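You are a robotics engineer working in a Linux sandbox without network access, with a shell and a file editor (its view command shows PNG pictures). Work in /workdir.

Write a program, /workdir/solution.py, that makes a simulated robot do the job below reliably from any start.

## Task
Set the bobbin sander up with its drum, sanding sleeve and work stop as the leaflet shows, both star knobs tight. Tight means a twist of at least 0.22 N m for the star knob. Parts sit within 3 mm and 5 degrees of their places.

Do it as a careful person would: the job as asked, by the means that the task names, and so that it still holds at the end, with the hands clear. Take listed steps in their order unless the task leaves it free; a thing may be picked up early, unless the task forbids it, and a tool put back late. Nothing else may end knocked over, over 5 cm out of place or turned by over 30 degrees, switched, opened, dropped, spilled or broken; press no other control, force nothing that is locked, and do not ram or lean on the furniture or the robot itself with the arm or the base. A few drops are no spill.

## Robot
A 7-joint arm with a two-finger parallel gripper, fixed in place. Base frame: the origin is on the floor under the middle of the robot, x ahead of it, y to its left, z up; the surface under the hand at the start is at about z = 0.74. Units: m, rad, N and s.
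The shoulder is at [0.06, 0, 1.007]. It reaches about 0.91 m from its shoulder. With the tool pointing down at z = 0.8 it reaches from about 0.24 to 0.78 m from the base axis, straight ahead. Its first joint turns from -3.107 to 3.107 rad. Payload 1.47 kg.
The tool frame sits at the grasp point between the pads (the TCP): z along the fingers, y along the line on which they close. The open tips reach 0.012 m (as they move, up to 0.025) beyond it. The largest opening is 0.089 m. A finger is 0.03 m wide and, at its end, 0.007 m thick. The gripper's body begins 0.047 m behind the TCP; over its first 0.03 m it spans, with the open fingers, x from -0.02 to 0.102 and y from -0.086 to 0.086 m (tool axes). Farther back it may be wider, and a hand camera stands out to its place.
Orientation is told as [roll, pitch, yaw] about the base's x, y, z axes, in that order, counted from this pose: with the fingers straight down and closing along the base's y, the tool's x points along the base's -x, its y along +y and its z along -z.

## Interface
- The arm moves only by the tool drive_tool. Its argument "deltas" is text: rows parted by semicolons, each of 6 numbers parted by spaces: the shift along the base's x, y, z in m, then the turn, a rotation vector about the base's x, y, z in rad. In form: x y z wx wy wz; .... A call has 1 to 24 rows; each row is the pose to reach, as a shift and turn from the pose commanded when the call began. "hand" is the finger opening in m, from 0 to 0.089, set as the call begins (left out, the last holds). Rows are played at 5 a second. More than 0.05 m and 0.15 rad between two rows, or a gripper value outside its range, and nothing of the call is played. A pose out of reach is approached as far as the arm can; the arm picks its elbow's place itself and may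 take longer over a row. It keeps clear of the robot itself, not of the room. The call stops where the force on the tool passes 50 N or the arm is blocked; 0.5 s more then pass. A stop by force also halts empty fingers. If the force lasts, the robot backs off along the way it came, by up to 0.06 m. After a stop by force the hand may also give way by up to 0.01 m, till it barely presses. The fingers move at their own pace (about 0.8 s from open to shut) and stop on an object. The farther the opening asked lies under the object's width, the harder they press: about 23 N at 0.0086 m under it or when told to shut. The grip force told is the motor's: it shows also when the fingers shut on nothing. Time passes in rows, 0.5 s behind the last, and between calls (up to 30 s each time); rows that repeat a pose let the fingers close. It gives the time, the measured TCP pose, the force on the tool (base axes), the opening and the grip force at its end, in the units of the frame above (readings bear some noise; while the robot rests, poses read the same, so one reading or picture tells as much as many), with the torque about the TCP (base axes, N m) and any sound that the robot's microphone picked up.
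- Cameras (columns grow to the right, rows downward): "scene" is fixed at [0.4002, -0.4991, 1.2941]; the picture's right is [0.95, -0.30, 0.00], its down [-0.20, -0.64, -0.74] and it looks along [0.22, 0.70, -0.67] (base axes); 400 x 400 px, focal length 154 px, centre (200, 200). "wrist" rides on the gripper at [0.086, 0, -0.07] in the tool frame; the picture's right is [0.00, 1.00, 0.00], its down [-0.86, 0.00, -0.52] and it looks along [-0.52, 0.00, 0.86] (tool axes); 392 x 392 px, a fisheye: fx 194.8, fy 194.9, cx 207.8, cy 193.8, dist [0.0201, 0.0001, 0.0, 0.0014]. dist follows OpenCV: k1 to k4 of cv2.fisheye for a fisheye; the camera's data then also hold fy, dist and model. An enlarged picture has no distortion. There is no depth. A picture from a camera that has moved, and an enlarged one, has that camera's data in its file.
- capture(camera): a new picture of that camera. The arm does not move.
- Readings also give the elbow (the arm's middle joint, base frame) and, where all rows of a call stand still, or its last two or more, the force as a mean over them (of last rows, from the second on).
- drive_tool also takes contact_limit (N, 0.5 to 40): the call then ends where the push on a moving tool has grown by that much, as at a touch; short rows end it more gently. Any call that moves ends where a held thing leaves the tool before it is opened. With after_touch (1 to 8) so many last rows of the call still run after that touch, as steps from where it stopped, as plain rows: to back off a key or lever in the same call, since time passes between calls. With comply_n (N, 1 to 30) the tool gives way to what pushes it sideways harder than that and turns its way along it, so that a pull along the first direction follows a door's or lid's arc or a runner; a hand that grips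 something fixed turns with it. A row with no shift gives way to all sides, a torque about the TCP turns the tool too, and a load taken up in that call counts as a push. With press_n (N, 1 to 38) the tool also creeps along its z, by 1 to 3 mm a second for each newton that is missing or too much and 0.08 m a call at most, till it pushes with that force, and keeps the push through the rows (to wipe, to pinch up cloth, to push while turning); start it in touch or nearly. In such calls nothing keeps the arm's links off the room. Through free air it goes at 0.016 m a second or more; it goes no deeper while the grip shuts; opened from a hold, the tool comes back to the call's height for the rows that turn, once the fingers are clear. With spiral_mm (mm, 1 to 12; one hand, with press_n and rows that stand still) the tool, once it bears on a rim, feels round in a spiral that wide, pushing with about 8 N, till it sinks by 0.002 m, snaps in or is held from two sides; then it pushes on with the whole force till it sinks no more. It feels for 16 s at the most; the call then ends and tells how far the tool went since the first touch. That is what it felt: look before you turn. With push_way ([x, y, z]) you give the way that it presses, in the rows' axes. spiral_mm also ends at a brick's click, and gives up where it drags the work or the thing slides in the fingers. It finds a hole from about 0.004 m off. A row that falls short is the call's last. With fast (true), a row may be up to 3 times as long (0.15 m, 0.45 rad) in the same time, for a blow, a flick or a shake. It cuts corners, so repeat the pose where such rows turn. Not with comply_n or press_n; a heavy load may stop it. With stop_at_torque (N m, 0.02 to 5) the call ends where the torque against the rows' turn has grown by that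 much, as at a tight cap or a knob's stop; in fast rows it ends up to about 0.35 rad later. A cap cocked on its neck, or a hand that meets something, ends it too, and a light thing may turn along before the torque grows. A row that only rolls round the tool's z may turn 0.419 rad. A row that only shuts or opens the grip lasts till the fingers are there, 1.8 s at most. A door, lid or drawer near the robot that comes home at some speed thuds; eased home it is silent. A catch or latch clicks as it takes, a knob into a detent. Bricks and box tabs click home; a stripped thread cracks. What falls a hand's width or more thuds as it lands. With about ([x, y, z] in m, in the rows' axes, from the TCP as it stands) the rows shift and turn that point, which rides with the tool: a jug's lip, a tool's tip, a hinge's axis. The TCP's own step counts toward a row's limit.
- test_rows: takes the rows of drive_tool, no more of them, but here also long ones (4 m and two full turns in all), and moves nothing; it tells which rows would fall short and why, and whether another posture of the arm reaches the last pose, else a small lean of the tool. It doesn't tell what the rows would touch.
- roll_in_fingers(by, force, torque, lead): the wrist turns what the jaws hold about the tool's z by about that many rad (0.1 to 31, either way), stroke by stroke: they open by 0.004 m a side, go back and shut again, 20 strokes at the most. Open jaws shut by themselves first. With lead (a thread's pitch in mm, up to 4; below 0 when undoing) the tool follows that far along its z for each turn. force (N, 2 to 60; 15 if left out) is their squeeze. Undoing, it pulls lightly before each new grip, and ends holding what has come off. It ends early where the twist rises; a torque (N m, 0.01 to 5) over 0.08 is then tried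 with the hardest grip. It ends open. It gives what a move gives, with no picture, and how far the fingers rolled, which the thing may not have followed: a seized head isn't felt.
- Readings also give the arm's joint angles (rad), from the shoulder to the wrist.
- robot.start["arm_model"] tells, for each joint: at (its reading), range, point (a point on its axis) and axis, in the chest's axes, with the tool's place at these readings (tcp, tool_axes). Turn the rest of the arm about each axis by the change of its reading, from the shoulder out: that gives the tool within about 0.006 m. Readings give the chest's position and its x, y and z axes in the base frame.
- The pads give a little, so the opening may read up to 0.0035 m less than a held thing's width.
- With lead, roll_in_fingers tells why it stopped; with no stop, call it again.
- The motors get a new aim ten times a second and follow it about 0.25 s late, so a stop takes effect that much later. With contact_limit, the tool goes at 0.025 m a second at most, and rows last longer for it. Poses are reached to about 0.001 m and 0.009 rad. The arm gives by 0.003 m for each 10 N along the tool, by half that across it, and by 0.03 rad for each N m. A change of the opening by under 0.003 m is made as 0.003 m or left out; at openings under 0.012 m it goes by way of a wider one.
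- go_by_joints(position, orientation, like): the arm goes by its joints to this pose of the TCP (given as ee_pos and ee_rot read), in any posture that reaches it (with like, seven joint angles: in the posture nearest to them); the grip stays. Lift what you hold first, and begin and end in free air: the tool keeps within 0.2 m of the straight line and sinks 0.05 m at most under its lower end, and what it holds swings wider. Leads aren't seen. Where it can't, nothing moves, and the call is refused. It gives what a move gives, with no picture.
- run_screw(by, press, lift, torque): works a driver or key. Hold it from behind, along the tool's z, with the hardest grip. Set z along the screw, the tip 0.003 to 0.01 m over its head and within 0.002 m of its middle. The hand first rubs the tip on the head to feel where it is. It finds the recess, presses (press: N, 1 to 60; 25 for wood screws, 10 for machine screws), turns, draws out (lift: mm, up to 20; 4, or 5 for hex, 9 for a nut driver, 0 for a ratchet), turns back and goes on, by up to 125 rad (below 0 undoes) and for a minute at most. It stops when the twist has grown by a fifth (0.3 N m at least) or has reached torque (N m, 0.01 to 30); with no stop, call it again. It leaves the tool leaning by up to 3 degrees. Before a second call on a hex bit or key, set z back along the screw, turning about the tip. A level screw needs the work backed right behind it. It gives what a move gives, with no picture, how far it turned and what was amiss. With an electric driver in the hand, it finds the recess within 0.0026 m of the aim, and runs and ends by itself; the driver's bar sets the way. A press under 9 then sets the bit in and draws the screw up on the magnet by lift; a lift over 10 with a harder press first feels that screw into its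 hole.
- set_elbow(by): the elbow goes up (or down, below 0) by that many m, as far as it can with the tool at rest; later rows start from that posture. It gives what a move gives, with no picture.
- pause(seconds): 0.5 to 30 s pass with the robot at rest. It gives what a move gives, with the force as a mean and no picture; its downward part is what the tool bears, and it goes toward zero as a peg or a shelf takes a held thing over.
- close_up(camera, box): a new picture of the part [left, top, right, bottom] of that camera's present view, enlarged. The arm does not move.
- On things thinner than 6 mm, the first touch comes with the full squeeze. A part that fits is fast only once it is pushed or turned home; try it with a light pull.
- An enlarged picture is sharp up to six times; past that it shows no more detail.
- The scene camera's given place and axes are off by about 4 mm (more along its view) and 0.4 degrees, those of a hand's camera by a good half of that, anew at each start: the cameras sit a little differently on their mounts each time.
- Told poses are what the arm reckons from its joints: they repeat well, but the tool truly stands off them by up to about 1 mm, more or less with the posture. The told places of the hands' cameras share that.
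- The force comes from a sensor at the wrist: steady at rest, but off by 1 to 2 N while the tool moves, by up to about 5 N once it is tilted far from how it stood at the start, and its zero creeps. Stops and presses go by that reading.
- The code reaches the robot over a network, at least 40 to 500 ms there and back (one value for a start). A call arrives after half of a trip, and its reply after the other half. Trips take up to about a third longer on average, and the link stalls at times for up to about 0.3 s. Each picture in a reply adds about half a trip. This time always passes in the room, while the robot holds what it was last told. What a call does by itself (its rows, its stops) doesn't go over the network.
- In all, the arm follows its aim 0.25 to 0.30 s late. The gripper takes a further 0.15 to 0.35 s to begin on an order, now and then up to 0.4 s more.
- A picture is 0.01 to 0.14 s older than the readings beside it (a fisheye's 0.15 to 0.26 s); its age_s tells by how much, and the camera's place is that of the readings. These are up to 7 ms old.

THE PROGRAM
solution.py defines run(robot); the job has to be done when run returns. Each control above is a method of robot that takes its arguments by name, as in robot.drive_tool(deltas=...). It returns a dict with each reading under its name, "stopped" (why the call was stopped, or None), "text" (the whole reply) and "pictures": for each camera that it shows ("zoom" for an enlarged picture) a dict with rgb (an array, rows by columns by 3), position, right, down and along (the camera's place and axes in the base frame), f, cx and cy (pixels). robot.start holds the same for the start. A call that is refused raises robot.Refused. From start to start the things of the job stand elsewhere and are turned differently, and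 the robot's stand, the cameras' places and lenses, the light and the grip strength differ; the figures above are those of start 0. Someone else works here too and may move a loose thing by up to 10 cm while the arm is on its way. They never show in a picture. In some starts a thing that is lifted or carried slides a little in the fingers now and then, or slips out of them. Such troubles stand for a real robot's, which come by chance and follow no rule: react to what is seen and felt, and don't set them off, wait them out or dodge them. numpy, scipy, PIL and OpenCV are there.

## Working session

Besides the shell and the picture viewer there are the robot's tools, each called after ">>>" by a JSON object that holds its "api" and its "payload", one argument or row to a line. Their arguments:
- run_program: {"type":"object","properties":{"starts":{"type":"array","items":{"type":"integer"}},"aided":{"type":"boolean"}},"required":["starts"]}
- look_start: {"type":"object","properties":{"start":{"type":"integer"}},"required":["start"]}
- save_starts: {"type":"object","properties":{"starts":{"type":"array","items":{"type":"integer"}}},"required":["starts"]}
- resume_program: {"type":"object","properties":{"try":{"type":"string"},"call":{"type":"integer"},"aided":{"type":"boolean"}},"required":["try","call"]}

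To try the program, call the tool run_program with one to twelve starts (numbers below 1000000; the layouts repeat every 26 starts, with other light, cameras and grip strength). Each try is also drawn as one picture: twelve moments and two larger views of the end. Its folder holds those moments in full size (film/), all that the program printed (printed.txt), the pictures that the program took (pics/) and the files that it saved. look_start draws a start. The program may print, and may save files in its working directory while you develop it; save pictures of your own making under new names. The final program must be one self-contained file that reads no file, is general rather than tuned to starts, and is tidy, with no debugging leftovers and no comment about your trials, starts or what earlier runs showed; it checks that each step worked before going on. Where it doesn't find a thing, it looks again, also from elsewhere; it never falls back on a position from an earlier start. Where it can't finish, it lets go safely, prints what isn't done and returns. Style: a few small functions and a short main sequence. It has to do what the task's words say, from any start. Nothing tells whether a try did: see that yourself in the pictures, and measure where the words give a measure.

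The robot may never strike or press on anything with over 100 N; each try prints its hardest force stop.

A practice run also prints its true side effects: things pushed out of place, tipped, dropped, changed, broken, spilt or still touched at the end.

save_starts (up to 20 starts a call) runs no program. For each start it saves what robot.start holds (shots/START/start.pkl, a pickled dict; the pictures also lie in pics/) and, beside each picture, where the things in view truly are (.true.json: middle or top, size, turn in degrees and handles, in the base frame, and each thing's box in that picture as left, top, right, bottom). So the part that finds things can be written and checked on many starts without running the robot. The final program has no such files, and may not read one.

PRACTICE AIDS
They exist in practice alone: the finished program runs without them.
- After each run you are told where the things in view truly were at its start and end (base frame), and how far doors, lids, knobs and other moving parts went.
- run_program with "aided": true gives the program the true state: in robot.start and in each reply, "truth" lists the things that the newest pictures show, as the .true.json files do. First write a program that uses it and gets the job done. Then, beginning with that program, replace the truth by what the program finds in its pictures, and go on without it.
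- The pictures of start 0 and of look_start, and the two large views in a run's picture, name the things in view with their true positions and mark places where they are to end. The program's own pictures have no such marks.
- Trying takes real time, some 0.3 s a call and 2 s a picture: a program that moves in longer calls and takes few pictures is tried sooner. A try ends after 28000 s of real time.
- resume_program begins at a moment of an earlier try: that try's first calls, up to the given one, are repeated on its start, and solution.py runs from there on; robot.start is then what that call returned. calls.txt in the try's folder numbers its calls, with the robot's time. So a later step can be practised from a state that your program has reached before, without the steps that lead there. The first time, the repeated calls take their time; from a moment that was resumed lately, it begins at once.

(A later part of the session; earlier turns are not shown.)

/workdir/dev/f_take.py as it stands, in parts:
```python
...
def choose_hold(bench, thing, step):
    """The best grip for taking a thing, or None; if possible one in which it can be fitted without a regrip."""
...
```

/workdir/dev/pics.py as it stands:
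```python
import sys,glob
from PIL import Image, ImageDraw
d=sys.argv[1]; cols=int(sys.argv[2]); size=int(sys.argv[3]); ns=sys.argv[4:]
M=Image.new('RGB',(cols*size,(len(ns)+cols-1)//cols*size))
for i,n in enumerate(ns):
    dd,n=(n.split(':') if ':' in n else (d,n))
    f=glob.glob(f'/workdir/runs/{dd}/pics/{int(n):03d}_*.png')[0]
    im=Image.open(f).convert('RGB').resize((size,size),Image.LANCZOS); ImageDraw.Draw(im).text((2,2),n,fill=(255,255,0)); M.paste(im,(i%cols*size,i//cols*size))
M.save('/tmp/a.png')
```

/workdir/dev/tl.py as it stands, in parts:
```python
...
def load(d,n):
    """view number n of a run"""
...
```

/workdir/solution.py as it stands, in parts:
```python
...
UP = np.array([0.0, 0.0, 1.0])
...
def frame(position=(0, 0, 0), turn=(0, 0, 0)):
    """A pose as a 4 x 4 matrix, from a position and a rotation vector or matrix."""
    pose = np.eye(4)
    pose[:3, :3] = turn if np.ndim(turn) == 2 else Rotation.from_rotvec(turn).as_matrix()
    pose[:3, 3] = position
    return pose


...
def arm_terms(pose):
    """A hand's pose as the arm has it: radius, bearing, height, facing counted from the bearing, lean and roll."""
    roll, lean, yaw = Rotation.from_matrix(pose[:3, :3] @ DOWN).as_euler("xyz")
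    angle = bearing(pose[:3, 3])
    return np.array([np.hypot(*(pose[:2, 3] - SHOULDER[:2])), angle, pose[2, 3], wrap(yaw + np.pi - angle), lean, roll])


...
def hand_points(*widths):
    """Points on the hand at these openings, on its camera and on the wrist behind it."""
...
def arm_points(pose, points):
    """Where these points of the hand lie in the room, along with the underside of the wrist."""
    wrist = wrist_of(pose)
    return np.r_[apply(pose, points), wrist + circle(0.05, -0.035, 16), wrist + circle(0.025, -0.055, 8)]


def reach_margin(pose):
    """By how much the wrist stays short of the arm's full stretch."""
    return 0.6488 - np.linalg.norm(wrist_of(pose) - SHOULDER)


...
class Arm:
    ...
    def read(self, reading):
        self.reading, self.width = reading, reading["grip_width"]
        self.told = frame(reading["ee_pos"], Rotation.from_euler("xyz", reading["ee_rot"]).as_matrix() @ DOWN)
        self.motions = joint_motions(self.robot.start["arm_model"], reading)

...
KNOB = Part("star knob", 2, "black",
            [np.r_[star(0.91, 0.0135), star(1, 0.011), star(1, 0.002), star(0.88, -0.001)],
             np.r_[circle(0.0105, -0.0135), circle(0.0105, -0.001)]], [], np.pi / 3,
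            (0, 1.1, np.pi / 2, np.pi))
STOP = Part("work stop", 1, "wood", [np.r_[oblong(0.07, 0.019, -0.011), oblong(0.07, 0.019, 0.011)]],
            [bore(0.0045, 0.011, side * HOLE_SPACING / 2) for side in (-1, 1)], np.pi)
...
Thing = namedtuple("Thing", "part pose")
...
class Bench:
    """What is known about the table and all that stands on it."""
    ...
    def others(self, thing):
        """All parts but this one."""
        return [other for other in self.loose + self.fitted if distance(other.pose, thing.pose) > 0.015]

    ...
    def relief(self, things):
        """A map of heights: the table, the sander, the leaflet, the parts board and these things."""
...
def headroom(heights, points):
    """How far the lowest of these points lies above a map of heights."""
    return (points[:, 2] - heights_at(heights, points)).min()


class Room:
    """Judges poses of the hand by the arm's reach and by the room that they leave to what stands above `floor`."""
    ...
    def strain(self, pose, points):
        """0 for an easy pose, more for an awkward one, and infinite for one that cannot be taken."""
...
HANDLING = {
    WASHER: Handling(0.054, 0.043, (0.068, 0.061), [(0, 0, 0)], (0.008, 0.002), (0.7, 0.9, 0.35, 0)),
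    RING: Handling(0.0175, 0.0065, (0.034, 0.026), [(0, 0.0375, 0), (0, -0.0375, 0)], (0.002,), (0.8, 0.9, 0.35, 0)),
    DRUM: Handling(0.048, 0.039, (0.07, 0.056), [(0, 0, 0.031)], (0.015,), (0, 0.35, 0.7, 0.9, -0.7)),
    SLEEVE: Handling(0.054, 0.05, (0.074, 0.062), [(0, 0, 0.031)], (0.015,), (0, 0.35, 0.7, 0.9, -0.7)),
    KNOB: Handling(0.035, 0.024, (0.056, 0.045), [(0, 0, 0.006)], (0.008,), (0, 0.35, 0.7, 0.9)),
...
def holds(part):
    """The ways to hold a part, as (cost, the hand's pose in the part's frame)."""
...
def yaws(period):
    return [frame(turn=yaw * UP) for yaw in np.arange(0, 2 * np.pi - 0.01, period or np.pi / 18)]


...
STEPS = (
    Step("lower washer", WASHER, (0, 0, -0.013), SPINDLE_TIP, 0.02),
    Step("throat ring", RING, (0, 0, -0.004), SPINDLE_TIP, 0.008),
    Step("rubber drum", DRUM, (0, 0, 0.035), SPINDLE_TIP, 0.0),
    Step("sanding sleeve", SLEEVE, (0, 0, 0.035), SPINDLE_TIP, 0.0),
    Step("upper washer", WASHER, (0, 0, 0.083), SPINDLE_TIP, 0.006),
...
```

```bash
cd /workdir && head -60 runs/031_start27/log.txt | grep -v '^  #' | cut -c1-220; dev/lg 031_start27 "STEP work stop" 50
```

```text
    spot throat ring [0.2843 0.6453 0.7688] 1.0 0.97 0.91
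    spot work stop [0.7656 0.3994 0.751 ] 1.0 0.78 0.86
    spot sanding sleeve [0.769  0.2032 0.7848] 1.0 0.99 0.94
    spot rubber drum [0.7092 0.2833 0.785 ] 1.0 0.95 0.93
    spot star knob [0.6334 0.1745 0.7535] 1.0 0.99 1.0
    spot star knob [0.659  0.0973 0.7535] 1.0 0.98 1.0
    spot washer [0.1803 0.6034 0.749 ] 1.0 0.87 0.87
    spot washer [0.2559 0.5527 0.7471] 1.0 0.66 0.69
    spot work stop [0.7657 0.3989 0.751 ] 1.0 0.77 0.84
    spot sanding sleeve [0.769  0.2039 0.7848] 1.0 0.98 0.95
    spot rubber drum [0.7091 0.2836 0.785 ] 1.0 0.93 1.0
    spot star knob [0.6339 0.1744 0.7535] 1.0 0.95 1.0
    spot star knob [0.6589 0.0973 0.7535] 1.0 0.91 1.0
    spot washer [0.2565 0.5533 0.755 ] 1.0 0.79 0.92
    spot throat ring [0.2827 0.6487 0.7655] 1.0 0.96 0.95
    spot star knob [0.6244 0.1798 0.7535] 1.0 0.71 0.33
    spot star knob [0.6877 0.2921 0.7535] 1.0 0.56 0.38
    spot washer [0.2636 0.5451 0.7596] 1.0 0.91 0.88
    spot washer [0.1922 0.5919 0.7711] 1.0 0.83 0.82
S [0.4909 0.4362 0.766 ] 44.99399985451192 errors [ 0.   2.   1.  -1.3  0.6 -0.8 -0.2 -0.4 -1.8  1.8  2.5  0.6 -2.2] board [0.2586 0.6134]
STEP lower washer
STEP work stop
    hold work stop NONE
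  #332 drive {'hand': 0.089, 'n': 20} t=849.0 p=[0.7664, 0.3978, 0.8791] r=[0.007, 0.602, -2.627] F=[0.0, -0.3, 0.7] w=0.0884 g=0.0 
  #333 pause {'seconds': 0.5} t=850.4 p=[0.7661, 0.3978, 0.8787] r=[0.005, 0.602, -2.627] F=[-0.2, -0.2, 0.6] w=0.0884 g=0.0
  #334 pause {'seconds': 0.5} t=851.8 p=[0.7661, 0.3978, 0.8787] r=[0.005, 0.602, -2.627] F=[-0.2, -0.2, 0.6] w=0.0884 g=0.0
    spot work stop [0.7645 0.3982 0.7509] 1.0 0.84 0.56
    close work stop @336 [0.7649 0.3982 0.751 ] q=0.55 tilt=[0.1 0.1] | true [0.766, 0.398, 0.751] tilt 0 yaw -126.0 err=[-1.1  0.2  0. ]
    hold work stop NONE
  #337 drive {'hand': 0.089, 'n': 4} t=855.8 p=[0.7624, 0.3958, 0.8792] r=[-0.002, 0.698, -2.622] F=[-0.3, -0.2, 0.6] w=0.0884 g=0.1 
  #338 drive {'hand': 0, 'n': 6} t=858.9 p=[0.7623, 0.3959, 0.8788] r=[-0.002, 0.696, -2.622] F=[-0.2, -0.3, 0.6] w=0.0 g=22.4
  #339 drive {'cl': 4, 'n': 10} t=864.1 p=[0.7625, 0.3959, 0.7906] r=[0.004, 0.707, -2.62] F=[-0.1, -0.2, 1.2] w=0.0 g=22.7 stopped in row 10: CONTACT
  #340 drive {'press_n': 6, 'push_way': [0, 0, -1], 'n': 11} t=867.2 p=[0.7918, 0.3976, 0.7905] r=[0.002, 0.712, -2.618] F=[-2.8, -0.8, 6.6] w=0.0 g=22.4 
  #341 drive {'n': 1} t=868.5 p=[0.7919, 0.3957, 0.8042] r=[0.003, 0.705, -2.619] F=[-0.3, -0.4, 1.2] w=0.0 g=22.8 
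TROUBLE the work stop had to be drawn clear
  #342 pause {'seconds': 0.5} t=869.9 p=[0.7921, 0.396, 0.8048] r=[0.003, 0.707, -2.62] F=[0.3, -0.2, 0.7] w=0.0 g=22.2
  #343 pause {'seconds': 0.5} t=871.3 p=[0.7921, 0.396, 0.8048] r=[0.003, 0.707, -2.62] F=[0.2, -0.2, 0.8] w=0.0 g=22.5
  #345 pause {'seconds': 0.5} t=873.3 p=[0.792, 0.396, 0.8048] r=[0.003, 0.707, -2.62] F=[0.2, -0.2, 0.8] w=0.0 g=22.5
    NOTE work stop [0.795, 0.399, 0.751] tilt 0
    NOTE work stop [0.795, 0.399, 0.751] tilt 0
  #347 drive {'n': 2} t=875.8 p=[0.7927, 0.3961, 0.875] r=[0.004, 0.705, -2.611] F=[0.0, -0.3, 0.7] w=0.0 g=22.1 
  #348 drive {'hand': 0.089, 'n': 20} t=880.7 p=[0.5175, 0.5003, 0.9013] r=[0.002, 0.187, -2.307] F=[0.0, 0.3, 0.1] w=0.0884 g=0.0 
  #349 drive {'hand': 0.089, 'n': 8} t=883.2 p=[0.4202, 0.5058, 0.9323] r=[0.002, 0.005, -2.19] F=[-0.4, -0.1, 0.1] w=0.0884 g=0.0 
  #350 pause {'seconds': 0.5} t=884.6 p=[0.4204, 0.5059, 0.9323] r=[0.002, 0.005, -2.19] F=[-0.5, 0.1, 0.3] w=0.0884 g=0.1
    check work stop @352 [0.4197 0.5064 0.7782] q=0.04 tilt=[-0. -0.] off=[-0.6  0.   1.1] rot=[-0. -0.  1.] | true [0.795, 0.399, 0.751] tilt 0 yaw -128.0 err=[-375.3  107.4   27.2]
    colour 0.0
  #353 drive {'hand': 0.089, 'n': 9} t=888.7 p=[0.4201, 0.5067, 0.9318] r=[0.002, -0.002, -1.59] F=[-0.4, 0.1, 0.2] w=0.0884 g=0.1 
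  #354 pause {'seconds': 0.5} t=890.1 p=[0.4201, 0.5067, 0.9319] r=[0.002, -0.002, -1.592] F=[-0.4, 0.0, 0.2] w=0.0884 g=0.1
    check work stop @356 [0.4199 0.5067 0.7786] q=0.06 tilt=[-0. -0.] off=[-0.3 -0.4  1.3] rot=[ 0.  -0.   0.3] | true [0.795, 0.399, 0.751] tilt 0 yaw -128.0 err=[-375.1  107.7   27.6]
    colour 0.0
    hold work stop NONE
  #357 drive {'hand': 0.089, 'n': 20} t=896.8 p=[0.6934, 0.4382, 0.8915] r=[0.002, 0.471, -2.405] F=[-0.5, -0.1, 0.5] w=0.0884 g=0.2 
  #358 drive {'hand': 0.089, 'n': 6} t=899.0 p=[0.7646, 0.3968, 0.8791] r=[0.001, 0.6, -2.629] F=[0.0, -0.2, 0.7] w=0.0884 g=0.1 
  #359 pause {'seconds': 0.5} t=900.4 p=[0.7645, 0.3969, 0.8792] r=[0.001, 0.6, -2.629] F=[0.1, -0.2, 0.5] w=0.0884 g=0.1
    spot work stop [0.7943 0.4    0.7508] 1.0 0.84 0.8
    close work stop @361 [0.7941 0.4    0.751 ] q=0.88 tilt=[ 0. -0.] | true [0.795, 0.399, 0.751] tilt 0 yaw -128.0 err=[-0.9  1.   0. ]
    hold work stop NONE
TROUBLE the hand cannot get at the work stop
  #362 pause {'seconds': 0.5} t=903.5 p=[0.7645, 0.3969, 0.8792] r=[0.001, 0.6, -2.629] F=[0.1, -0.2, 0.6] w=0.0884 g=0.0
  #364 pause {'seconds': 0.5} t=905.5 p=[0.7645, 0.3969, 0.8792] r=[0.001, 0.6, -2.629] F=[0.2, -0.1, 0.6] w=0.0884 g=0.0
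    NOTE work stop [0.795, 0.399, 0.751] tilt 0
    NOTE work stop [0.795, 0.399, 0.751] tilt 0
  #366 drive {'hand': 0.089, 'n': 20} t=911.2 p=[0.4902, 0.5006, 0.9228] r=[0.003, 0.129, -2.279] F=[-0.6, 0.1, -0.1] w=0.0884 g=0.1 
  #367 drive {'hand': 0.089, 'n': 6} t=913.3 p=[0.4202, 0.5061, 0.9321] r=[-0.002, -0.003, -2.192] F=[-0.6, 0.0, 0.1] w=0.0884 g=0.1 
  #368 pause {'seconds': 0.5} t=914.7 p=[0.4205, 0.506, 0.932] r=[-0.002, -0.005, -2.192] F=[-0.6, -0.1, 0.0] w=0.0884 g=0.0
  #369 pause {'seconds': 0.5} t=916.1 p=[0.4205, 0.506, 0.9321] r=[-0.002, -0.003, -2.192] F=[-0.6, -0.1, 0.0] w=0.0884 g=0.0
    check work stop @371 [0.4201 0.5063 0.7789] q=0.07 tilt=[ 0. -0.] off=[-0.5 -0.2  1.7] rot=[ 0.  -0.  -0.5] | true [0.795, 0.399, 0.751] tilt 0 yaw -128.0 err=[-374.9  107.3   27.9]
    colour 0.0
  #372 drive {'hand': 0.089, 'n': 9} t=920.1 p=[0.4206, 0.5066, 0.9314] r=[0.007, -0.002, -1.59] F=[-0.8, 0.0, 0.3] w=0.0884 g=0.1 
  #373 pause {'seconds': 0.5} t=921.5 p=[0.4206, 0.5066, 0.9314] r=[0.007, -0.002, -1.59] F=[-0.7, -0.2, 0.3] w=0.0884 g=0.0
    check work stop @375 [0.4198 0.5066 0.7774] q=0.06 tilt=[-0. -0.] off=[-0.2 -0.3  0.2] rot=[ 0.  -0.   0.1] | true [0.795, 0.399, 0.751] tilt 0 yaw -128.0 err=[-375.2  107.6   26.4]
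    colour 0.0
```

```bash
cd /workdir && cat > /tmp/an1.py <<'EOF'
import pickle,sys,numpy as np,os
os.chdir('/tmp')
src=open('/workdir/solution.py').read()
exec(src)
data=pickle.load(open('/workdir/runs/031_start27/data.pkl','rb'))
B=Bench.__new__(Bench)
B.table,B.sander,B.top,B.leaflet,B.loose=data['table'],data['S'],data['top'].astype(np.float32),data['leaflet'],[]
B.board,B.failed_grips=data.get('board'),[]
B.fitted=[Thing(s.part,B.sander@s.seat) for s in STEPS[:6]]
print('leaflet',B.leaflet[:3,3],np.degrees(np.arctan2(B.leaflet[1,0],B.leaflet[0,0])))
thing=Thing(STOP,frame((0.766,0.398,0.751),np.radians(-126)*UP))
B.loose=[thing,Thing(KNOB,frame((0.659,0.096,0.7535)))]
h=B.relief(B.loose+B.fitted)
img=np.clip((h-0.73)*1500,0,255).astype(np.uint8)
img=np.dstack([img,img,np.maximum(img,(B.top*60).astype(np.uint8))])
cv2.imwrite('/tmp/a.png',img[::-1])
part,pose=thing; way=HANDLING[part]
room=Room(B.relief(B.others(thing)),0.74)
for cost,hold in holds(part):
    for side in [pose@y for y in yaws(np.pi)]:
        hand=side@hold
        t=arm_terms(hand)
        if abs(t[3])>1.6: continue
        pts=arm_points(hand,hand_points(way.width,0.045))
        print(round(cost,1),np.round(t,3),'reach',round(reach_margin(hand),4),'head',round(headroom(room.tight,pts),4),room.strain(hand,hand_points(way.width,0.045)))
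EOF
python3 /tmp/an1.py; python3 dev/pics.py 031_start27 1 10 0 2>/dev/null; python3 /tmp/an1.py >/dev/null
```

```text
leaflet [0.5805 0.6506 0.74  ] 43.46611240082972
0.0 [0.806 0.511 0.773 0.431 0.7   0.   ] reach 0.0408 head 0.004 0.03723180340386988
0.7 [0.809 0.513 0.772 0.43  0.35  0.   ] reach -0.0122 head 0.004 inf
1.4 [0.804 0.51  0.772 0.433 0.9   0.   ] reach 0.0588 head 0.004 0.3374837648705822
2.1 [0.81  0.513 0.768 0.429 0.    0.   ] reach -0.0857 head 0.004 inf
3.0 [0.808 0.512 0.781 0.431 0.7   0.   ] reach 0.0406 head 0.012 0.03710859769554361
3.7 [0.818 0.517 0.78  0.425 0.35  0.   ] reach -0.0204 head 0.012 inf
4.4 [0.802 0.509 0.78  0.434 0.9   0.   ] reach 0.0619 head 0.012 0.03765299220250975
5.1 [0.81  0.513 0.776 0.429 0.    0.   ] reach -0.0858 head 0.012 inf
0.5 [0.784 0.498 0.773 0.445 0.7   0.   ] reach 0.0624 head 0.004 0.03956971095204234
1.2 [0.786 0.499 0.772 0.443 0.35  0.   ] reach 0.0099 head 0.004 0.6694157435861066
1.9 [0.781 0.496 0.772 0.446 0.9   0.   ] reach 0.0801 head 0.004 0.3398447178714592
2.6 [0.788 0.5   0.768 0.442 0.    0.   ] reach -0.063 head 0.004 inf
3.5 [0.785 0.498 0.781 0.444 0.7   0.   ] reach 0.0623 head 0.012 0.03943525967570249
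4.2 [0.795 0.504 0.78  0.438 0.35  0.   ] reach 0.0018 head 0.012 inf
4.9 [0.78  0.495 0.78  0.447 0.9   0.   ] reach 0.0833 head 0.012 0.04002945928910348
5.6 [0.788 0.5   0.776 0.442 0.    0.   ] reach -0.0632 head 0.012 inf
1.1 [0.757 0.481 0.773 0.462 0.7   0.   ] reach 0.088 head 0.004 0.042662875984751825
1.8 [0.759 0.482 0.772 0.46  0.35  0.   ] reach 0.0362 head 0.004 0.042344120586115
2.5 [0.754 0.479 0.772 0.464 0.9   0.   ] reach 0.1054 head 0.004 0.34296919018411276
3.2 [0.761 0.483 0.768 0.459 0.    0.   ] reach -0.036 head 0.004 inf
4.1 [0.758 0.481 0.781 0.461 0.7   0.   ] reach 0.088 head 0.012 0.04251315082704333
4.8 [0.768 0.488 0.78  0.455 0.35  0.   ] reach 0.0282 head 0.012 0.04133927777496386
5.5 [0.753 0.478 0.78  0.465 0.9   0.   ] reach 0.1086 head 0.012 0.04317501249389912
6.2 [0.761 0.483 0.776 0.459 0.    0.   ] reach -0.0362 head 0.012 inf
```

View /tmp/a.png

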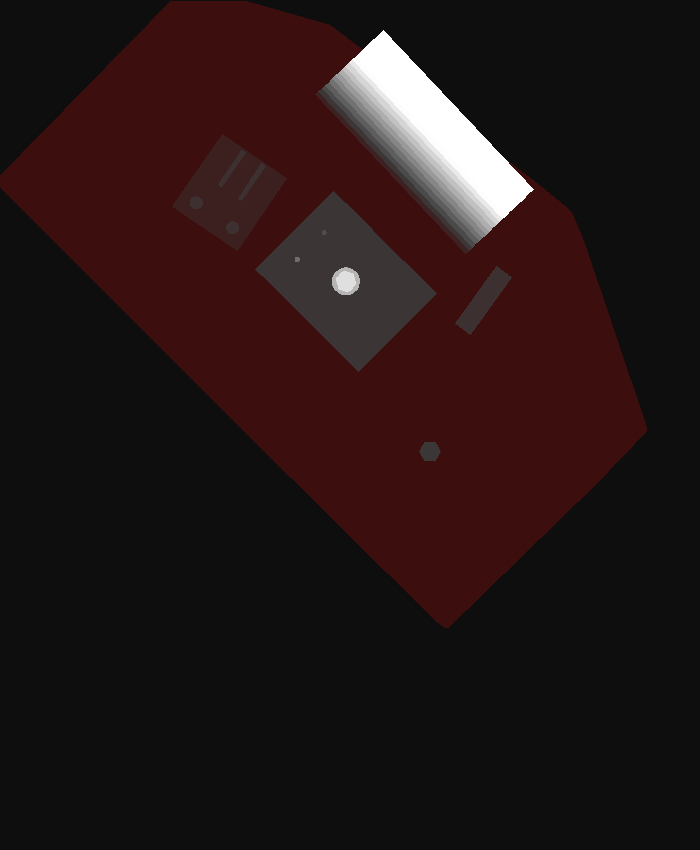

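```bash
cd /workdir && cat >> /tmp/an1.py <<'EOF'
print(choose_hold(B,thing,STEPS[6]))
EOF
python3 /tmp/an1.py | tail -12; grep -nE "spot|STEP|hold " runs/031_start27/log.txt | sed -n 20,90p | cut -c1-150
```

```text
3.2 [0.761 0.483 0.768 0.459 0.    0.   ] reach -0.036 head 0.004 inf
4.1 [0.758 0.481 0.781 0.461 0.7   0.   ] reach 0.088 head 0.012 0.04251315082704333
4.8 [0.768 0.488 0.78  0.455 0.35  0.   ] reach 0.0282 head 0.012 0.04133927777496386
5.5 [0.753 0.478 0.78  0.465 0.9   0.   ] reach 0.1086 head 0.012 0.04317501249389912
6.2 [0.761 0.483 0.776 0.459 0.    0.   ] reach -0.0362 head 0.012 inf
Grip(hand=array([[ 0.4496,  0.809 ,  0.3787,  0.7634],
       [ 0.6188, -0.5878,  0.5212,  0.3944],
       [ 0.6442,  0.    , -0.7648,  0.7727],
       [ 0.    ,  0.    ,  0.    ,  1.    ]]), part=array([[ 0.5878, -0.809 ,  0.    ,  0.766 ],
       [ 0.809 ,  0.5878,  0.    ,  0.398 ],
       [ 0.    ,  0.    ,  1.    ,  0.751 ],
       [ 0.    ,  0.    ,  0.    ,  1.    ]]), opening=0.058)
60:STEP lower washer
61:    hold washer 3.0 [0.5799 1.2113 0.7847 0.534  0.7    0.    ] (0.068,) 0.259
65:    spot throat ring [0.283  0.6475 0.7657] 1.0 0.98 0.9
66:    spot washer [0.1901 0.5934 0.7613] 1.0 0.99 0.89
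67:    spot washer [0.2637 0.5434 0.7655] 1.0 0.87 0.75
70:    hold washer 0.0 [ 0.5764  1.2128  0.7841 -0.3401  0.6999  0.0002] (0.068,) 0.273
115:STEP throat ring
116:    hold throat ring 0.0 [0.6784 1.1841 0.7926 0.0378 0.7999 0.0002] (0.034,) 0.19
121:    spot throat ring [0.2826 0.6475 0.767 ] 1.0 0.98 0.8
122:    spot star knob [0.4373 0.6015 0.7555] 0.45 0.52 0.73
125:    hold throat ring 0.0 [0.6782 1.1846 0.7929 0.0374 0.8005 0.0004] (0.034,) 0.19
158:    spot throat ring [0.334  0.6129 0.7663] 1.0 0.76 0.7
159:    spot work stop [0.7653 0.3993 0.7509] 1.0 0.8 0.91
160:    spot star knob [0.6962 0.2932 0.7535] 1.0 0.57 0.43
161:    hold throat ring 0.0 [ 0.663   1.2061  0.7932  0.0154  0.8    -0.0003] (0.034,) 0.205
166:    spot throat ring [0.3296 0.6143 0.7622] 1.0 0.79 0.7
167:    spot star knob [0.4233 0.588  0.7555] 0.45 0.58 0.57
170:    hold throat ring 0.0 [ 0.7071  1.1618  0.79   -1.5545  0.6014 -0.0615] (0.034,) 0.021
236:STEP rubber drum
237:    hold rubber drum 0.0 [ 0.7083  0.412   0.8239 -0.412   0.0001 -0.0001] (0.07,) 0.013
241:    spot work stop [0.7658 0.3986 0.7509] 1.0 0.82 0.74
242:    spot sanding sleeve [0.7683 0.2031 0.7848] 1.0 0.99 0.68
243:    spot sanding sleeve [0.7602 0.1875 0.7669] 0.0 0.6 0.26
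244:    spot rubber drum [0.7092 0.2835 0.7847] 1.0 1.0 0.89
245:    spot star knob [0.6344 0.1744 0.7535] 1.0 0.83 1.0
246:    spot star knob [0.66   0.0978 0.7536] 1.0 0.72 1.0
249:    hold rubber drum 0.0 [ 0.7084  0.4114  0.824  -0.4114 -0.001  -0.002 ] (0.07,) 0.013
287:STEP sanding sleeve
288:    hold sanding sleeve 0.7 [ 0.7328  0.2789  0.8269  0.07    0.3503 -0.0006] (0.074,) 0.071
294:    spot work stop [0.7657 0.3989 0.7509] 1.0 0.79 0.84
295:    spot sanding sleeve [0.7685 0.2037 0.7845] 1.0 0.99 0.86
296:    spot star knob [0.6344 0.1744 0.7535] 1.0 0.99 1.0
297:    spot star knob [0.6594 0.0972 0.7535] 1.0 0.98 1.0
300:    hold sanding sleeve 0.7 [ 0.7328  0.2793  0.827   0.0698  0.3546 -0.0001] (0.074,) 0.072
338:STEP upper washer
339:    hold washer 0.0 [0.6042 1.3548 0.7804 0.0415 0.7    0.0001] (0.068,) 0.252
344:    spot star knob [0.3602 0.5239 0.7555] 0.45 0.55 0.29
345:    spot washer [0.1913 0.5929 0.7668] 1.0 0.88 0.8
348:    hold washer 0.0 [ 0.6035  1.3521  0.7841  0.0441  0.7    -0.0001] (0.068,) 0.254
381:STEP spindle's star knob
386:    spot work stop [0.7659 0.3986 0.7509] 1.0 0.78 0.89
387:    spot star knob [0.6338 0.174  0.7535] 1.0 0.94 1.0
388:    spot star knob [0.6589 0.0962 0.7535] 1.0 0.87 1.0
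391:    hold star knob 0.0 [ 0.5993  0.2939  0.7758  0.6689 -0.0001  0.0005] (0.056,) 0.125
473:STEP work stop
474:    hold work stop NONE
479:    spot work stop [0.7645 0.3982 0.7509] 1.0 0.84 0.56
482:    hold work stop NONE
510:    hold work stop NONE
515:    spot work stop [0.7943 0.4    0.7508] 1.0 0.84 0.8
518:    hold work stop NONE
540:    hold work stop NONE
546:    spot work stop [0.7936 0.3992 0.7508] 1.0 0.78 0.58
549:    hold work stop NONE
570:    hold work stop NONE
576:    spot work stop [0.7933 0.3995 0.7508] 1.0 0.79 0.6
579:    hold work stop NONE
601:    hold work stop NONE
606:    spot work stop [0.7931 0.3991 0.7508] 1.0 0.8 0.59
609:    hold work stop NONE
631:    hold work stop NONE
637:    spot work stop [0.7934 0.3994 0.7508] 1.0 0.79 0.62
640:    hold work stop NONE
662:    hold work stop NONE
668:    spot work stop [0.7931 0.3991 0.7509] 1.0 0.82 0.52
669:    spot star knob [0.6625 0.4331 0.7555] 0.45 0.51 0.69
672:    hold work stop NONE
693:    hold work stop NONE
699:    spot work stop [0.7934 0.3994 0.7508] 1.0 0.82 0.62
700:    spot star knob [0.6626 0.4327 0.7555] 0.45 0.53 0.7
703:    hold work stop NONE
```

```bash
cd /workdir && cat >> /tmp/an1.py <<'EOF'
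n=pickle.load(open('/workdir/runs/031_start27/note336_close.pkl','rb'))
print(n['pose'])
t2=Thing(STOP,n['pose']); B.loose[0]=t2
print(choose_hold(B,t2,STEPS[6]))
EOF
python3 /tmp/an1.py | tail -12; ls runs/031_start27/ | grep -E "pic33[0-9]"; cat dev/show.py
```

```text
Grip(hand=array([[ 0.4496,  0.809 ,  0.3787,  0.7634],
       [ 0.6188, -0.5878,  0.5212,  0.3944],
       [ 0.6442,  0.    , -0.7648,  0.7727],
       [ 0.    ,  0.    ,  0.    ,  1.    ]]), part=array([[ 0.5878, -0.809 ,  0.    ,  0.766 ],
       [ 0.809 ,  0.5878,  0.    ,  0.398 ],
       [ 0.    ,  0.    ,  1.    ,  0.751 ],
       [ 0.    ,  0.    ,  0.    ,  1.    ]]), opening=0.058)
[[-0.8    -0.6     0.0013  0.7649]
 [ 0.6    -0.8     0.002   0.3982]
 [-0.0002  0.0023  1.      0.751 ]
 [ 0.      0.      0.      1.    ]]
None
pic330.pkl
pic331.pkl
pic335.pkl
pic336.pkl
import sys
exec(open('/workdir/dev/tl.py').read())
d=sys.argv[1]; cols=int(sys.argv[2]); size=int(sys.argv[3]); ims=[]
for a in sys.argv[4:]:
    dd,n=(a.split(':') if ':' in a else (d,a)); n=int(n); v=load(dd,n); items=[]
    for f in glob.glob('/workdir/runs/'+dd+'/note%03d_*.pkl'%n):
        q=pickle.load(open(f,'rb')); items.append((PARTS[q['part']],q['pose']))
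    ims.append(draw(v,items,k=2,text=a))
sheet(ims,cols,size=size)
```

```bash
cd /workdir && ls shots | tr '\n' ' '; for s in 0 1; do python3 - <<EOF
import json,glob
for f in sorted(glob.glob('/workdir/shots/$s/pics/*scene.true.json')):
    d=json.load(open(f))
    for t in (d if isinstance(d,list) else d.get('things',d)): print($s,t['name'],t.get('centre'),t.get('yaw'))
EOF
done
```

```text
0 1 10 11 12 13 14 15 16 17 18 19 2 3 4 5 6 7 8 9 0 drum washer [0.473, 0.403, 0.765] -76.0
0 throat ring [0.578, 0.384, 0.766] -76.0
0 rubber drum [0.727, -0.179, 0.785] 9.0
0 sanding sleeve [0.584, -0.315, 0.785] -165.0
0 drum washer [0.495, 0.317, 0.765] -76.0
0 work stop [0.4, -0.166, 0.751] -55.0
0 star knob [0.384, -0.321, 0.753] -101.0
0 star knob [0.514, -0.067, 0.753] 74.0
1 drum washer [0.192, 0.592, 0.765] -35.0
1 throat ring [0.284, 0.647, 0.766] -35.0
1 rubber drum [0.709, 0.283, 0.785] -36.0
1 sanding sleeve [0.769, 0.203, 0.785] 159.0
1 drum washer [0.265, 0.542, 0.765] -35.0
1 work stop [0.766, 0.398, 0.751] -126.0
1 star knob [0.659, 0.096, 0.753] 6.0
1 star knob [0.634, 0.173, 0.753] 115.0
1 parts board [0.259, 0.612, 0.753] -35.0
```

>>> {"api": "save_starts", "payload": {
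  "starts": [1001,1002,1003,1004,1005,1006,1007,1008,1009,1010,1011,1012,1013,1014,1015,1016,1017,1018,1019,1020]
}}

```text
shots/1001: start.pkl, pics/000_scene.true.json, pics/000_wrist.true.json
shots/1002: start.pkl, pics/000_scene.true.json, pics/000_wrist.true.json
shots/1003: start.pkl, pics/000_scene.true.json, pics/000_wrist.true.json
shots/1004: start.pkl, pics/000_scene.true.json, pics/000_wrist.true.json
shots/1005: start.pkl, pics/000_scene.true.json, pics/000_wrist.true.json
shots/1006: start.pkl, pics/000_scene.true.json, pics/000_wrist.true.json
shots/1007: start.pkl, pics/000_scene.true.json, pics/000_wrist.true.json
shots/1008: start.pkl, pics/000_scene.true.json, pics/000_wrist.true.json
shots/1009: start.pkl, pics/000_scene.true.json, pics/000_wrist.true.json
shots/1010: start.pkl, pics/000_scene.true.json, pics/000_wrist.true.json
shots/1011: start.pkl, pics/000_scene.true.json, pics/000_wrist.true.json
shots/1012: start.pkl, pics/000_scene.true.json, pics/000_wrist.true.json
shots/1013: start.pkl, pics/000_scene.true.json, pics/000_wrist.true.json
shots/1014: start.pkl, pics/000_scene.true.json, pics/000_wrist.true.json
shots/1015: start.pkl, pics/000_scene.true.json, pics/000_wrist.true.json
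shots/1016: start.pkl, pics/000_scene.true.json, pics/000_wrist.true.json
shots/1017: start.pkl, pics/000_scene.true.json, pics/000_wrist.true.json
shots/1018: start.pkl, pics/000_scene.true.json, pics/000_wrist.true.json
shots/1019: start.pkl, pics/000_scene.true.json, pics/000_wrist.true.json
shots/1020: start.pkl, pics/000_scene.true.json, pics/000_wrist.true.json
```

```bash
cd /workdir && for s in $(seq 0 25); do echo -n "$s: "; for d in runs/*_start$s runs/*_start$((s+26)); do [ -d $d ] && echo -n "$(basename $d | cut -c1-3)$(grep -q 'is set up' $d/printed.txt 2>/dev/null && echo + || echo -) "; done; echo; done; grep -H "hold work stop" runs/*_start1/log.txt | cut -c1-200 | tail
```

```text
0: 006- 007- 008- 009- 012- 013- 028+ 030+ 031+ 
1: 002- 006- 008- 009- 010- 011- 014- 015+ 030- 031- 
2: 006- 014- 015- 016+ 030+ 
3: 006- 014- 015- 016+ 017- 018- 019- 030+ 
4: 006- 014- 015+ 030+ 
5: 006- 016+ 030+ 031+ 
6: 006- 016+ 
7: 006- 020+ 
8: 006- 020+ 
9: 006- 020- 021- 028+ 
10: 006- 020+ 
11: 003- 004- 005- 006- 028+ 
12: 020+ 
13: 020+ 026- 027- 
14: 020- 022- 023- 024- 025- 028+ 
15: 020+ 
16: 028+ 
17: 028+ 
18: 028+ 
19: 028+ 
20: 029+ 
21: 029+ 
22: 029+ 
23: 029+ 
24: 029+ 031+ 
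25: 029+ 
runs/015_start1/log.txt:    hold work stop 8.4 [ 0.8033  0.5148  0.7786 -1.151   0.7    -0.3   ] (0.058,) 0.029
runs/015_start1/log.txt:    hold work stop 8.4 [ 0.8031  0.5149  0.7786 -1.1508  0.7003 -0.3024] (0.058,) 0.029
runs/015_start1/log.txt:    hold work stop 0.0 [ 0.6522  0.3876  0.7727 -0.0385  0.7     0.    ] (0.058,) 0.204
runs/015_start1/log.txt:    hold work stop 0.0 [ 0.6539  0.3866  0.7727  0.0653  0.7001 -0.    ] (0.058,) 0.202
```

```bash
cd /workdir && grep -n "roll" runs/015_start1/solution.py | head -30; sed -n '/^def holds/,/^def close_look/p' runs/015_start1/solution.py | head -90; dev/lg 015_start1 "STEP work stop" 70 | cut -c1-210
```

```text
73:def hand_pose(position, facing, lean=0.0, roll=0.0):
75:    return frame(position, Rotation.from_euler("xyz", [roll, lean, facing + np.pi]).as_matrix() @ DOWN)
79:    """A hand's pose as the arm has it: radius, bearing, height, facing counted from the bearing, lean and roll."""
80:    roll, lean, yaw = Rotation.from_matrix(pose[:3, :3] @ DOWN).as_euler("xyz")
82:    return np.array([np.hypot(*(pose[:2, 3] - SHOULDER[:2])), angle, pose[2, 3], wrap(yaw + np.pi - angle), lean, roll])
85:def arm_pose(radius, angle, height, facing=0.0, lean=0.0, roll=0.0):
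87:    return hand_pose(position, angle + facing, lean, roll)
667:    sides = np.roll(outline, -1, 1) - outline
971:    rolls = (0, 0.15, -0.15, 0.3, -0.3, 0.45, -0.45) if part is STOP else (0,)
972:    for point, depth, lean, roll in product(way.points, way.depths, way.leans, rolls):
973:        hand = hand_pose((0, 0, 0), 0, lean, roll)
974:        hand[:3, 3] = point + 0.022 * abs(roll) * UP - apply(hand, pad_point(way.width, lean, depth))
975:        yield 0.7 * way.leans.index(lean) + 3 * way.depths.index(depth) + 20 * abs(point[0]) + 8 * abs(roll), hand
1124:        lean, roll = arm_terms(hold)[4:]
1125:        if abs(roll) > 0.01 or lean < -0.01 or (self.part is KNOB and lean > 0.01):
1265:        while "torque asked" in (arm.call("roll_in_fingers", by=np.pi, torque=TWIST, lead=THREAD_PITCH) or ""):
def holds(part):
    """The ways to hold a part, as (cost, the hand's pose in the part's frame)."""
    way = HANDLING[part]
    rolls = (0, 0.15, -0.15, 0.3, -0.3, 0.45, -0.45) if part is STOP else (0,)
    for point, depth, lean, roll in product(way.points, way.depths, way.leans, rolls):
        hand = hand_pose((0, 0, 0), 0, lean, roll)
        hand[:3, 3] = point + 0.022 * abs(roll) * UP - apply(hand, pad_point(way.width, lean, depth))
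        yield 0.7 * way.leans.index(lean) + 3 * way.depths.index(depth) + 20 * abs(point[0]) + 8 * abs(roll), hand


def yaws(period):
    return [frame(turn=yaw * UP) for yaw in np.arange(0, 2 * np.pi - 0.01, period or np.pi / 18)]


def choose_hold(bench, thing, step):
    """The best grip for taking a thing; if possible one in which it can be fitted without setting it down first."""
    part, pose = thing
    way = HANDLING[part]
    others = [other for other in bench.loose if distance(other.pose, pose) > 0.015]
    room = Room(bench.relief(others + bench.fitted), apply(pose, part.points)[:, 2].min())
    ends = [pose, pose @ frame(turn=(np.pi, 0, 0))] if part in (DRUM, SLEEVE) else [pose]
    at_sander = Room(bench.relief(others + step.obstacles(bench)))
    choices = []
    for cost, hold in holds(part):
        direct = step.release(bench, at_sander, hold) is not None
        for end, yaw, opening in product(ends, yaws(part.period), way.openings):
            grip = Grip(end @ yaw @ hold, end @ yaw, opening)
            tried = sum(np.abs(grip.hand - hand).max() < 0.25 and distance(grip.hand, hand) < 0.01
                        for hand in bench.failed_grips)
            total = cost + 6 * (not direct) + 1.5 * way.openings.index(opening) + 3 * tried
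            choices.append((total, grip.hand, hand_points(way.width, opening), grip))
    best = room.best(choices)
    if best is None:
        raise Trouble(f"the hand cannot get at the {part.name}")
    L("    hold", part.name, round(best[0], 2), arm_terms(best[1]), best[3][2:], round(reach_margin(best[1]), 3))  #D
    return best[3]


def gap_under(bench, part, pose):
    """How far an upright part lies above the nearest level of the surfaces under it."""
    return min(pose[2, 3] - part.half[2] - heights_at(bench.relief([]), apply(pose, part.bulk)), key=abs)


def close_look(arm, bench, part, pose):
STEP work stop
    hold work stop 8.4 [ 0.8033  0.5148  0.7786 -1.151   0.7    -0.3   ] (0.058,) 0.029
  #318 drive {'hand': 0.089, 'n': 20} t=662.4 p=[0.7221, 0.4074, 0.8927] r=[-0.253, 0.602, 2.706] F=[-1.7, -0.3, -1.7] w=0.0887 g=0.1 
  #319 drive {'hand': 0.089, 'n': 4} t=664.0 p=[0.7592, 0.3958, 0.8839] r=[-0.299, 0.704, 2.507] F=[-1.3, -0.2, -1.3] w=0.0887 g=0.0 
  #320 pause {'seconds': 0.5} t=665.2 p=[0.759, 0.3958, 0.8839] r=[-0.299, 0.704, 2.507] F=[-1.4, -0.3, -2.2] w=0.0887 g=0.1
    spot work stop [0.7654 0.3976 0.7509] 1.0 0.83 0.75 True
    close work stop @322 [0.7656 0.3978 0.751 ] q=0.86 tilt=[-0.1 -0.1] | true [0.766, 0.398, 0.751] tilt 0 yaw -126.0 err=[-0.4 -0.2  0. ]
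    hold work stop 8.4 [ 0.8031  0.5149  0.7786 -1.1508  0.7003 -0.3024] (0.058,) 0.029
  #323 drive {'hand': 0.058, 'n': 6} t=668.8 p=[0.7589, 0.3958, 0.8838] r=[-0.299, 0.704, 2.507] F=[-1.4, -0.2, -2.0] w=0.058 g=0.1
  #324 drive {'cl': 4, 'n': 4} t=673.7 p=[0.7594, 0.395, 0.779] r=[-0.307, 0.7, 2.499] F=[-1.2, -0.2, -2.5] w=0.058 g=0.1 
  #325 pause {'seconds': 0.5} t=675.0 p=[0.7592, 0.3952, 0.7792] r=[-0.307, 0.698, 2.499] F=[-1.3, -0.2, -2.6] w=0.058 g=0.1
  #326 pause {'seconds': 0.5} t=676.2 p=[0.7592, 0.3952, 0.7792] r=[-0.307, 0.698, 2.499] F=[-1.2, -0.2, -2.5] w=0.058 g=0.0
    between work stop @328 [0.7652 0.3977 0.751 ] q=0.87 tilt=[-0.1 -0.7] | true [0.766, 0.398, 0.751] tilt 0 yaw -126.0 err=[-0.8 -0.3  0. ]
  #329 drive {'cl': 4, 'n': 1} t=678.1 p=[0.7584, 0.3954, 0.7779] r=[-0.307, 0.698, 2.499] F=[-1.4, -0.4, -2.1] w=0.058 g=0.1 
  #330 drive {'hand': 0.027, 'n': 6} t=680.4 p=[0.7584, 0.396, 0.78] r=[-0.297, 0.703, 2.505] F=[-1.8, 0.1, 0.5] w=0.0409 g=27.7
  #331 drive {'n': 3} t=681.8 p=[0.7588, 0.3958, 0.7916] r=[-0.295, 0.702, 2.506] F=[-1.3, -0.7, -2.9] w=0.0401 g=28.4 
TROUBLE the work stop needs another hold
  #332 pause {'seconds': 0.5} t=683.0 p=[0.7591, 0.3958, 0.792] r=[-0.297, 0.703, 2.507] F=[-1.3, -0.8, -3.0] w=0.0401 g=28.0
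  #333 pause {'seconds': 0.5} t=684.2 p=[0.759, 0.3958, 0.792] r=[-0.297, 0.703, 2.507] F=[-1.3, -0.7, -2.9] w=0.0401 g=27.7
  #335 pause {'seconds': 0.5} t=685.8 p=[0.7591, 0.3958, 0.792] r=[-0.297, 0.703, 2.507] F=[-1.4, -0.6, -2.9] w=0.0401 g=27.4
    NOTE work stop [0.767, 0.397, 0.763] tilt 4
    NOTE work stop [0.767, 0.397, 0.763] tilt 4
  #337 drive {'n': 18} t=690.7 p=[0.6653, 0.2406, 0.795] r=[-0.307, 0.695, -2.795] F=[-0.7, -0.4, -2.2] w=0.0401 g=28.2 
  #338 drive {'cl': 2, 'n': 9} t=692.9 p=[0.6668, 0.2415, 0.7814] r=[-0.3, 0.702, -2.792] F=[-0.2, -0.4, -0.7] w=0.0395 g=28.3 stopped in row 7: CONTACT
  #339 drive {'hand': 0.0485, 'n': 6} t=695.3 p=[0.6668, 0.2415, 0.7814] r=[-0.3, 0.702, -2.792] F=[-0.2, -0.4, -0.8] w=0.0488 g=0.1
  #340 drive {'n': 3} t=696.7 p=[0.666, 0.2411, 0.8789] r=[-0.3, 0.7, -2.793] F=[-0.5, -0.4, -0.9] w=0.0488 g=0.1 
  #341 drive {'hand': 0.089, 'n': 20} t=701.4 p=[0.474, 0.4708, 0.9169] r=[-0.051, 0.126, -2.293] F=[-0.1, -0.5, -0.9] w=0.0887 g=0.1 
  #342 drive {'hand': 0.089, 'n': 5} t=703.2 p=[0.4198, 0.5052, 0.9313] r=[0.0, -0.003, -2.192] F=[-0.1, -0.8, -0.4] w=0.0887 g=0.0 
  #343 pause {'seconds': 0.5} t=704.4 p=[0.4201, 0.505, 0.9316] r=[0.0, -0.004, -2.194] F=[0.0, -0.7, -0.3] w=0.0887 g=0.1
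  #344 pause {'seconds': 0.5} t=705.6 p=[0.4201, 0.505, 0.9316] r=[0.0, -0.004, -2.194] F=[0.1, -0.7, -0.4] w=0.0887 g=0.1
    check work stop @346 [0.421  0.5049 0.7789] q=0.07 tilt=[ 0.1 -0.2] off=[-0.5 -0.4  2. ] rot=[ 0.2 -0.  -0.3] | true [0.67, 0.25, 0.751] tilt 0 yaw -64.0 err=[-249.   254.9   27.9]
    colour 0.0
    spot work stop [0.3058 0.5854 0.751 ] 1.0 0.55 0.53 False
    hold work stop 0.0 [ 0.6522  0.3876  0.7727 -0.0385  0.7     0.    ] (0.058,) 0.204
  #347 drive {'hand': 0.089, 'n': 20} t=711.6 p=[0.6397, 0.2899, 0.8876] r=[-0.005, 0.604, -2.711] F=[-0.7, 0.1, -1.2] w=0.0887 g=0.1 
  #348 drive {'hand': 0.089, 'n': 4} t=713.2 p=[0.6636, 0.2471, 0.8784] r=[0.0, 0.701, -2.792] F=[-1.5, -0.4, -1.8] w=0.0887 g=0.2 
  #349 pause {'seconds': 0.5} t=714.4 p=[0.6636, 0.2472, 0.8784] r=[0.0, 0.701, -2.792] F=[-1.5, -0.3, -1.7] w=0.0887 g=0.1
    spot work stop [0.6695 0.2485 0.7509] 1.0 0.78 0.89 True
    close work stop @351 [0.6696 0.2485 0.751 ] q=0.89 tilt=[-0. -0.] | true [0.67, 0.25, 0.751] tilt 0 yaw -64.0 err=[-0.4 -1.5  0. ]
    hold work stop 0.0 [ 0.6539  0.3866  0.7727  0.0653  0.7001 -0.    ] (0.058,) 0.202
  #352 drive {'hand': 0.089, 'n': 4} t=717.0 p=[0.6654, 0.2464, 0.8777] r=[0.004, 0.698, -2.688] F=[-0.9, -0.2, -1.6] w=0.0887 g=0.1 
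  #353 drive {'hand': 0.058, 'n': 6} t=719.5 p=[0.6656, 0.2463, 0.8779] r=[0.003, 0.7, -2.688] F=[-0.9, -0.2, -1.6] w=0.058 g=0.1
  #354 drive {'cl': 4, 'n': 4} t=724.5 p=[0.6653, 0.2465, 0.7724] r=[0.005, 0.7, -2.688] F=[-1.0, -0.3, -1.5] w=0.0576 g=0.2 
  #355 pause {'seconds': 0.5} t=725.7 p=[0.6652, 0.2465, 0.7726] r=[0.003, 0.7, -2.688] F=[-1.0, -0.2, -1.6] w=0.058 g=0.0
    between work stop @357 [0.6696 0.2486 0.751 ] q=0.86 tilt=[0. 0.] | true [0.67, 0.25, 0.751] tilt 0 yaw -64.0 err=[-0.4 -1.4  0. ]
  #358 drive {'cl': 4, 'n': 1} t=727.4 p=[0.6663, 0.2466, 0.7726] r=[0.003, 0.7, -2.688] F=[-0.8, -0.4, -1.6] w=0.058 g=0.0 
  #359 drive {'hand': 0.027, 'n': 6} t=729.9 p=[0.6662, 0.2466, 0.7726] r=[0.003, 0.7, -2.69] F=[-0.9, -0.1, -1.6] w=0.038 g=27.9
  #360 drive {'n': 3} t=731.3 p=[0.6663, 0.2464, 0.7871] r=[0.003, 0.7, -2.688] F=[-0.9, 0.3, -2.5] w=0.038 g=28.0 
  #361 drive {'n': 20} t=736.3 p=[0.5142, 0.4345, 0.9233] r=[-0.002, 0.698, -2.466] F=[-0.3, -0.6, -2.4] w=0.038 g=28.0 
  #362 drive {'n': 11} t=739.2 p=[0.4178, 0.5026, 0.8431] r=[0.0, 0.702, -2.363] F=[-0.7, -0.1, -2.2] w=0.038 g=27.9 
  #363 pause {'seconds': 0.5} t=740.4 p=[0.4178, 0.5022, 0.8432] r=[0.0, 0.702, -2.363] F=[-0.8, -0.1, -2.1] w=0.038 g=27.5
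  #364 pause {'seconds': 0.5} t=741.6 p=[0.4178, 0.5022, 0.8432] r=[0.0, 0.702, -2.363] F=[-0.8, -0.1, -2.2] w=0.038 g=28.0
    held work stop @366 [0.421  0.5048 0.8216] q=0.90 tilt=[0. 0.] off=[-0.4 -0.4  0.1] rot=[ 0.   0.2 -0.1] | true [0.421, 0.506, 0.822] tilt 0 yaw -46.0 err=[ 0.  -1.2 -0.4]
    line_up 0.14 0.009 [ 0.1922 -0.192   0.8537]
  #367 drive {'cl': 4, 'n': 5} t=745.1 p=[0.4179, 0.5023, 0.7986] r=[0.0, 0.702, -2.354] F=[-0.2, 0.2, -1.8] w=0.038 g=28.2 
    left 0.4 try 0 [-0.2  0.2 -1.8]
  #368 pause {'seconds': 0.5} t=746.3 p=[0.4178, 0.5022, 0.7987] r=[0.0, 0.702, -2.354] F=[-0.4, 0.4, -1.8] w=0.038 g=27.6
    lowered work stop @369 [0.4211 0.5049 0.777 ] q=0.00 tilt=[0. 0.] | true [0.421, 0.506, 0.777] tilt 0 yaw -45.0 err=[ 0.1 -1.1 -0. ]
  #370 drive {'hand': 0.047, 'n': 6} t=749.0 p=[0.4178, 0.5022, 0.7987] r=[0.0, 0.702, -2.354] F=[-0.3, 0.3, -1.2] w=0.0471 g=0.0
  #371 drive {'n': 3} t=750.3 p=[0.4171, 0.5019, 0.873] r=[0.0, 0.7, -2.355] F=[-0.3, 0.1, -1.3] w=0.0471 g=0.0 
  #372 drive {'hand': 0.089, 'n': 10} t=753.1 p=[0.4218, 0.5045, 0.9305] r=[-0.007, 0.004, -2.187] F=[-0.3, -0.6, -0.4] w=0.0887 g=0.0 
  #373 pause {'seconds': 0.5} t=754.3 p=[0.4219, 0.5044, 0.9305] r=[-0.005, 0.005, -2.187] F=[-0.3, -0.5, -0.5] w=0.0887 g=0.1
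    check work stop @375 [0.4201 0.504  0.7749] q=0.94 tilt=[-0.5 -0.1] off=[-1.8  0.2 -2.1] rot=[-0.3 -0.4 -0. ] | true [0.421, 0.506, 0.777] tilt 0 yaw -45.0 err=[-0.9 -2.  -2.1]
    colour 0.99
STEP stud's star knob
    hold star knob 0.0 [ 0.6071  0.1581  0.7758 -0.0758 -0.     -0.0001] (0.056,) 0.118
  #376 drive {'hand': 0.089, 'n': 20} t=760.1 p=[0.6205, 0.2451, 0.8942] r=[-0.002, 0.002, -2.778] F=[-0.5, -0.3, -0.4] w=0.0887 g=0.0 
  #377 drive {'hand': 0.089, 'n': 10} t=762.8 p=[0.6596, 0.0953, 0.8728] r=[0.0, -0.004, -3.06] F=[-0.3, -0.3, -0.8] w=0.0887 g=0.0 
  #378 pause {'seconds': 0.5} t=764.0 p=[0.6595, 0.0956, 0.873] r=[0.002, -0.002, -3.06] F=[-0.4, -0.2, -0.8] w=0.0887 g=0.0
  #379 pause {'seconds': 0.5} t=765.2 p=[0.6595, 0.0957, 0.873] r=[0.002, -0.004, -3.06] F=[-0.3, -0.2, -0.8] w=0.0887 g=0.0
    spot star knob [0.6585 0.0956 0.7534] 1.0 1.0 1.0 True
```

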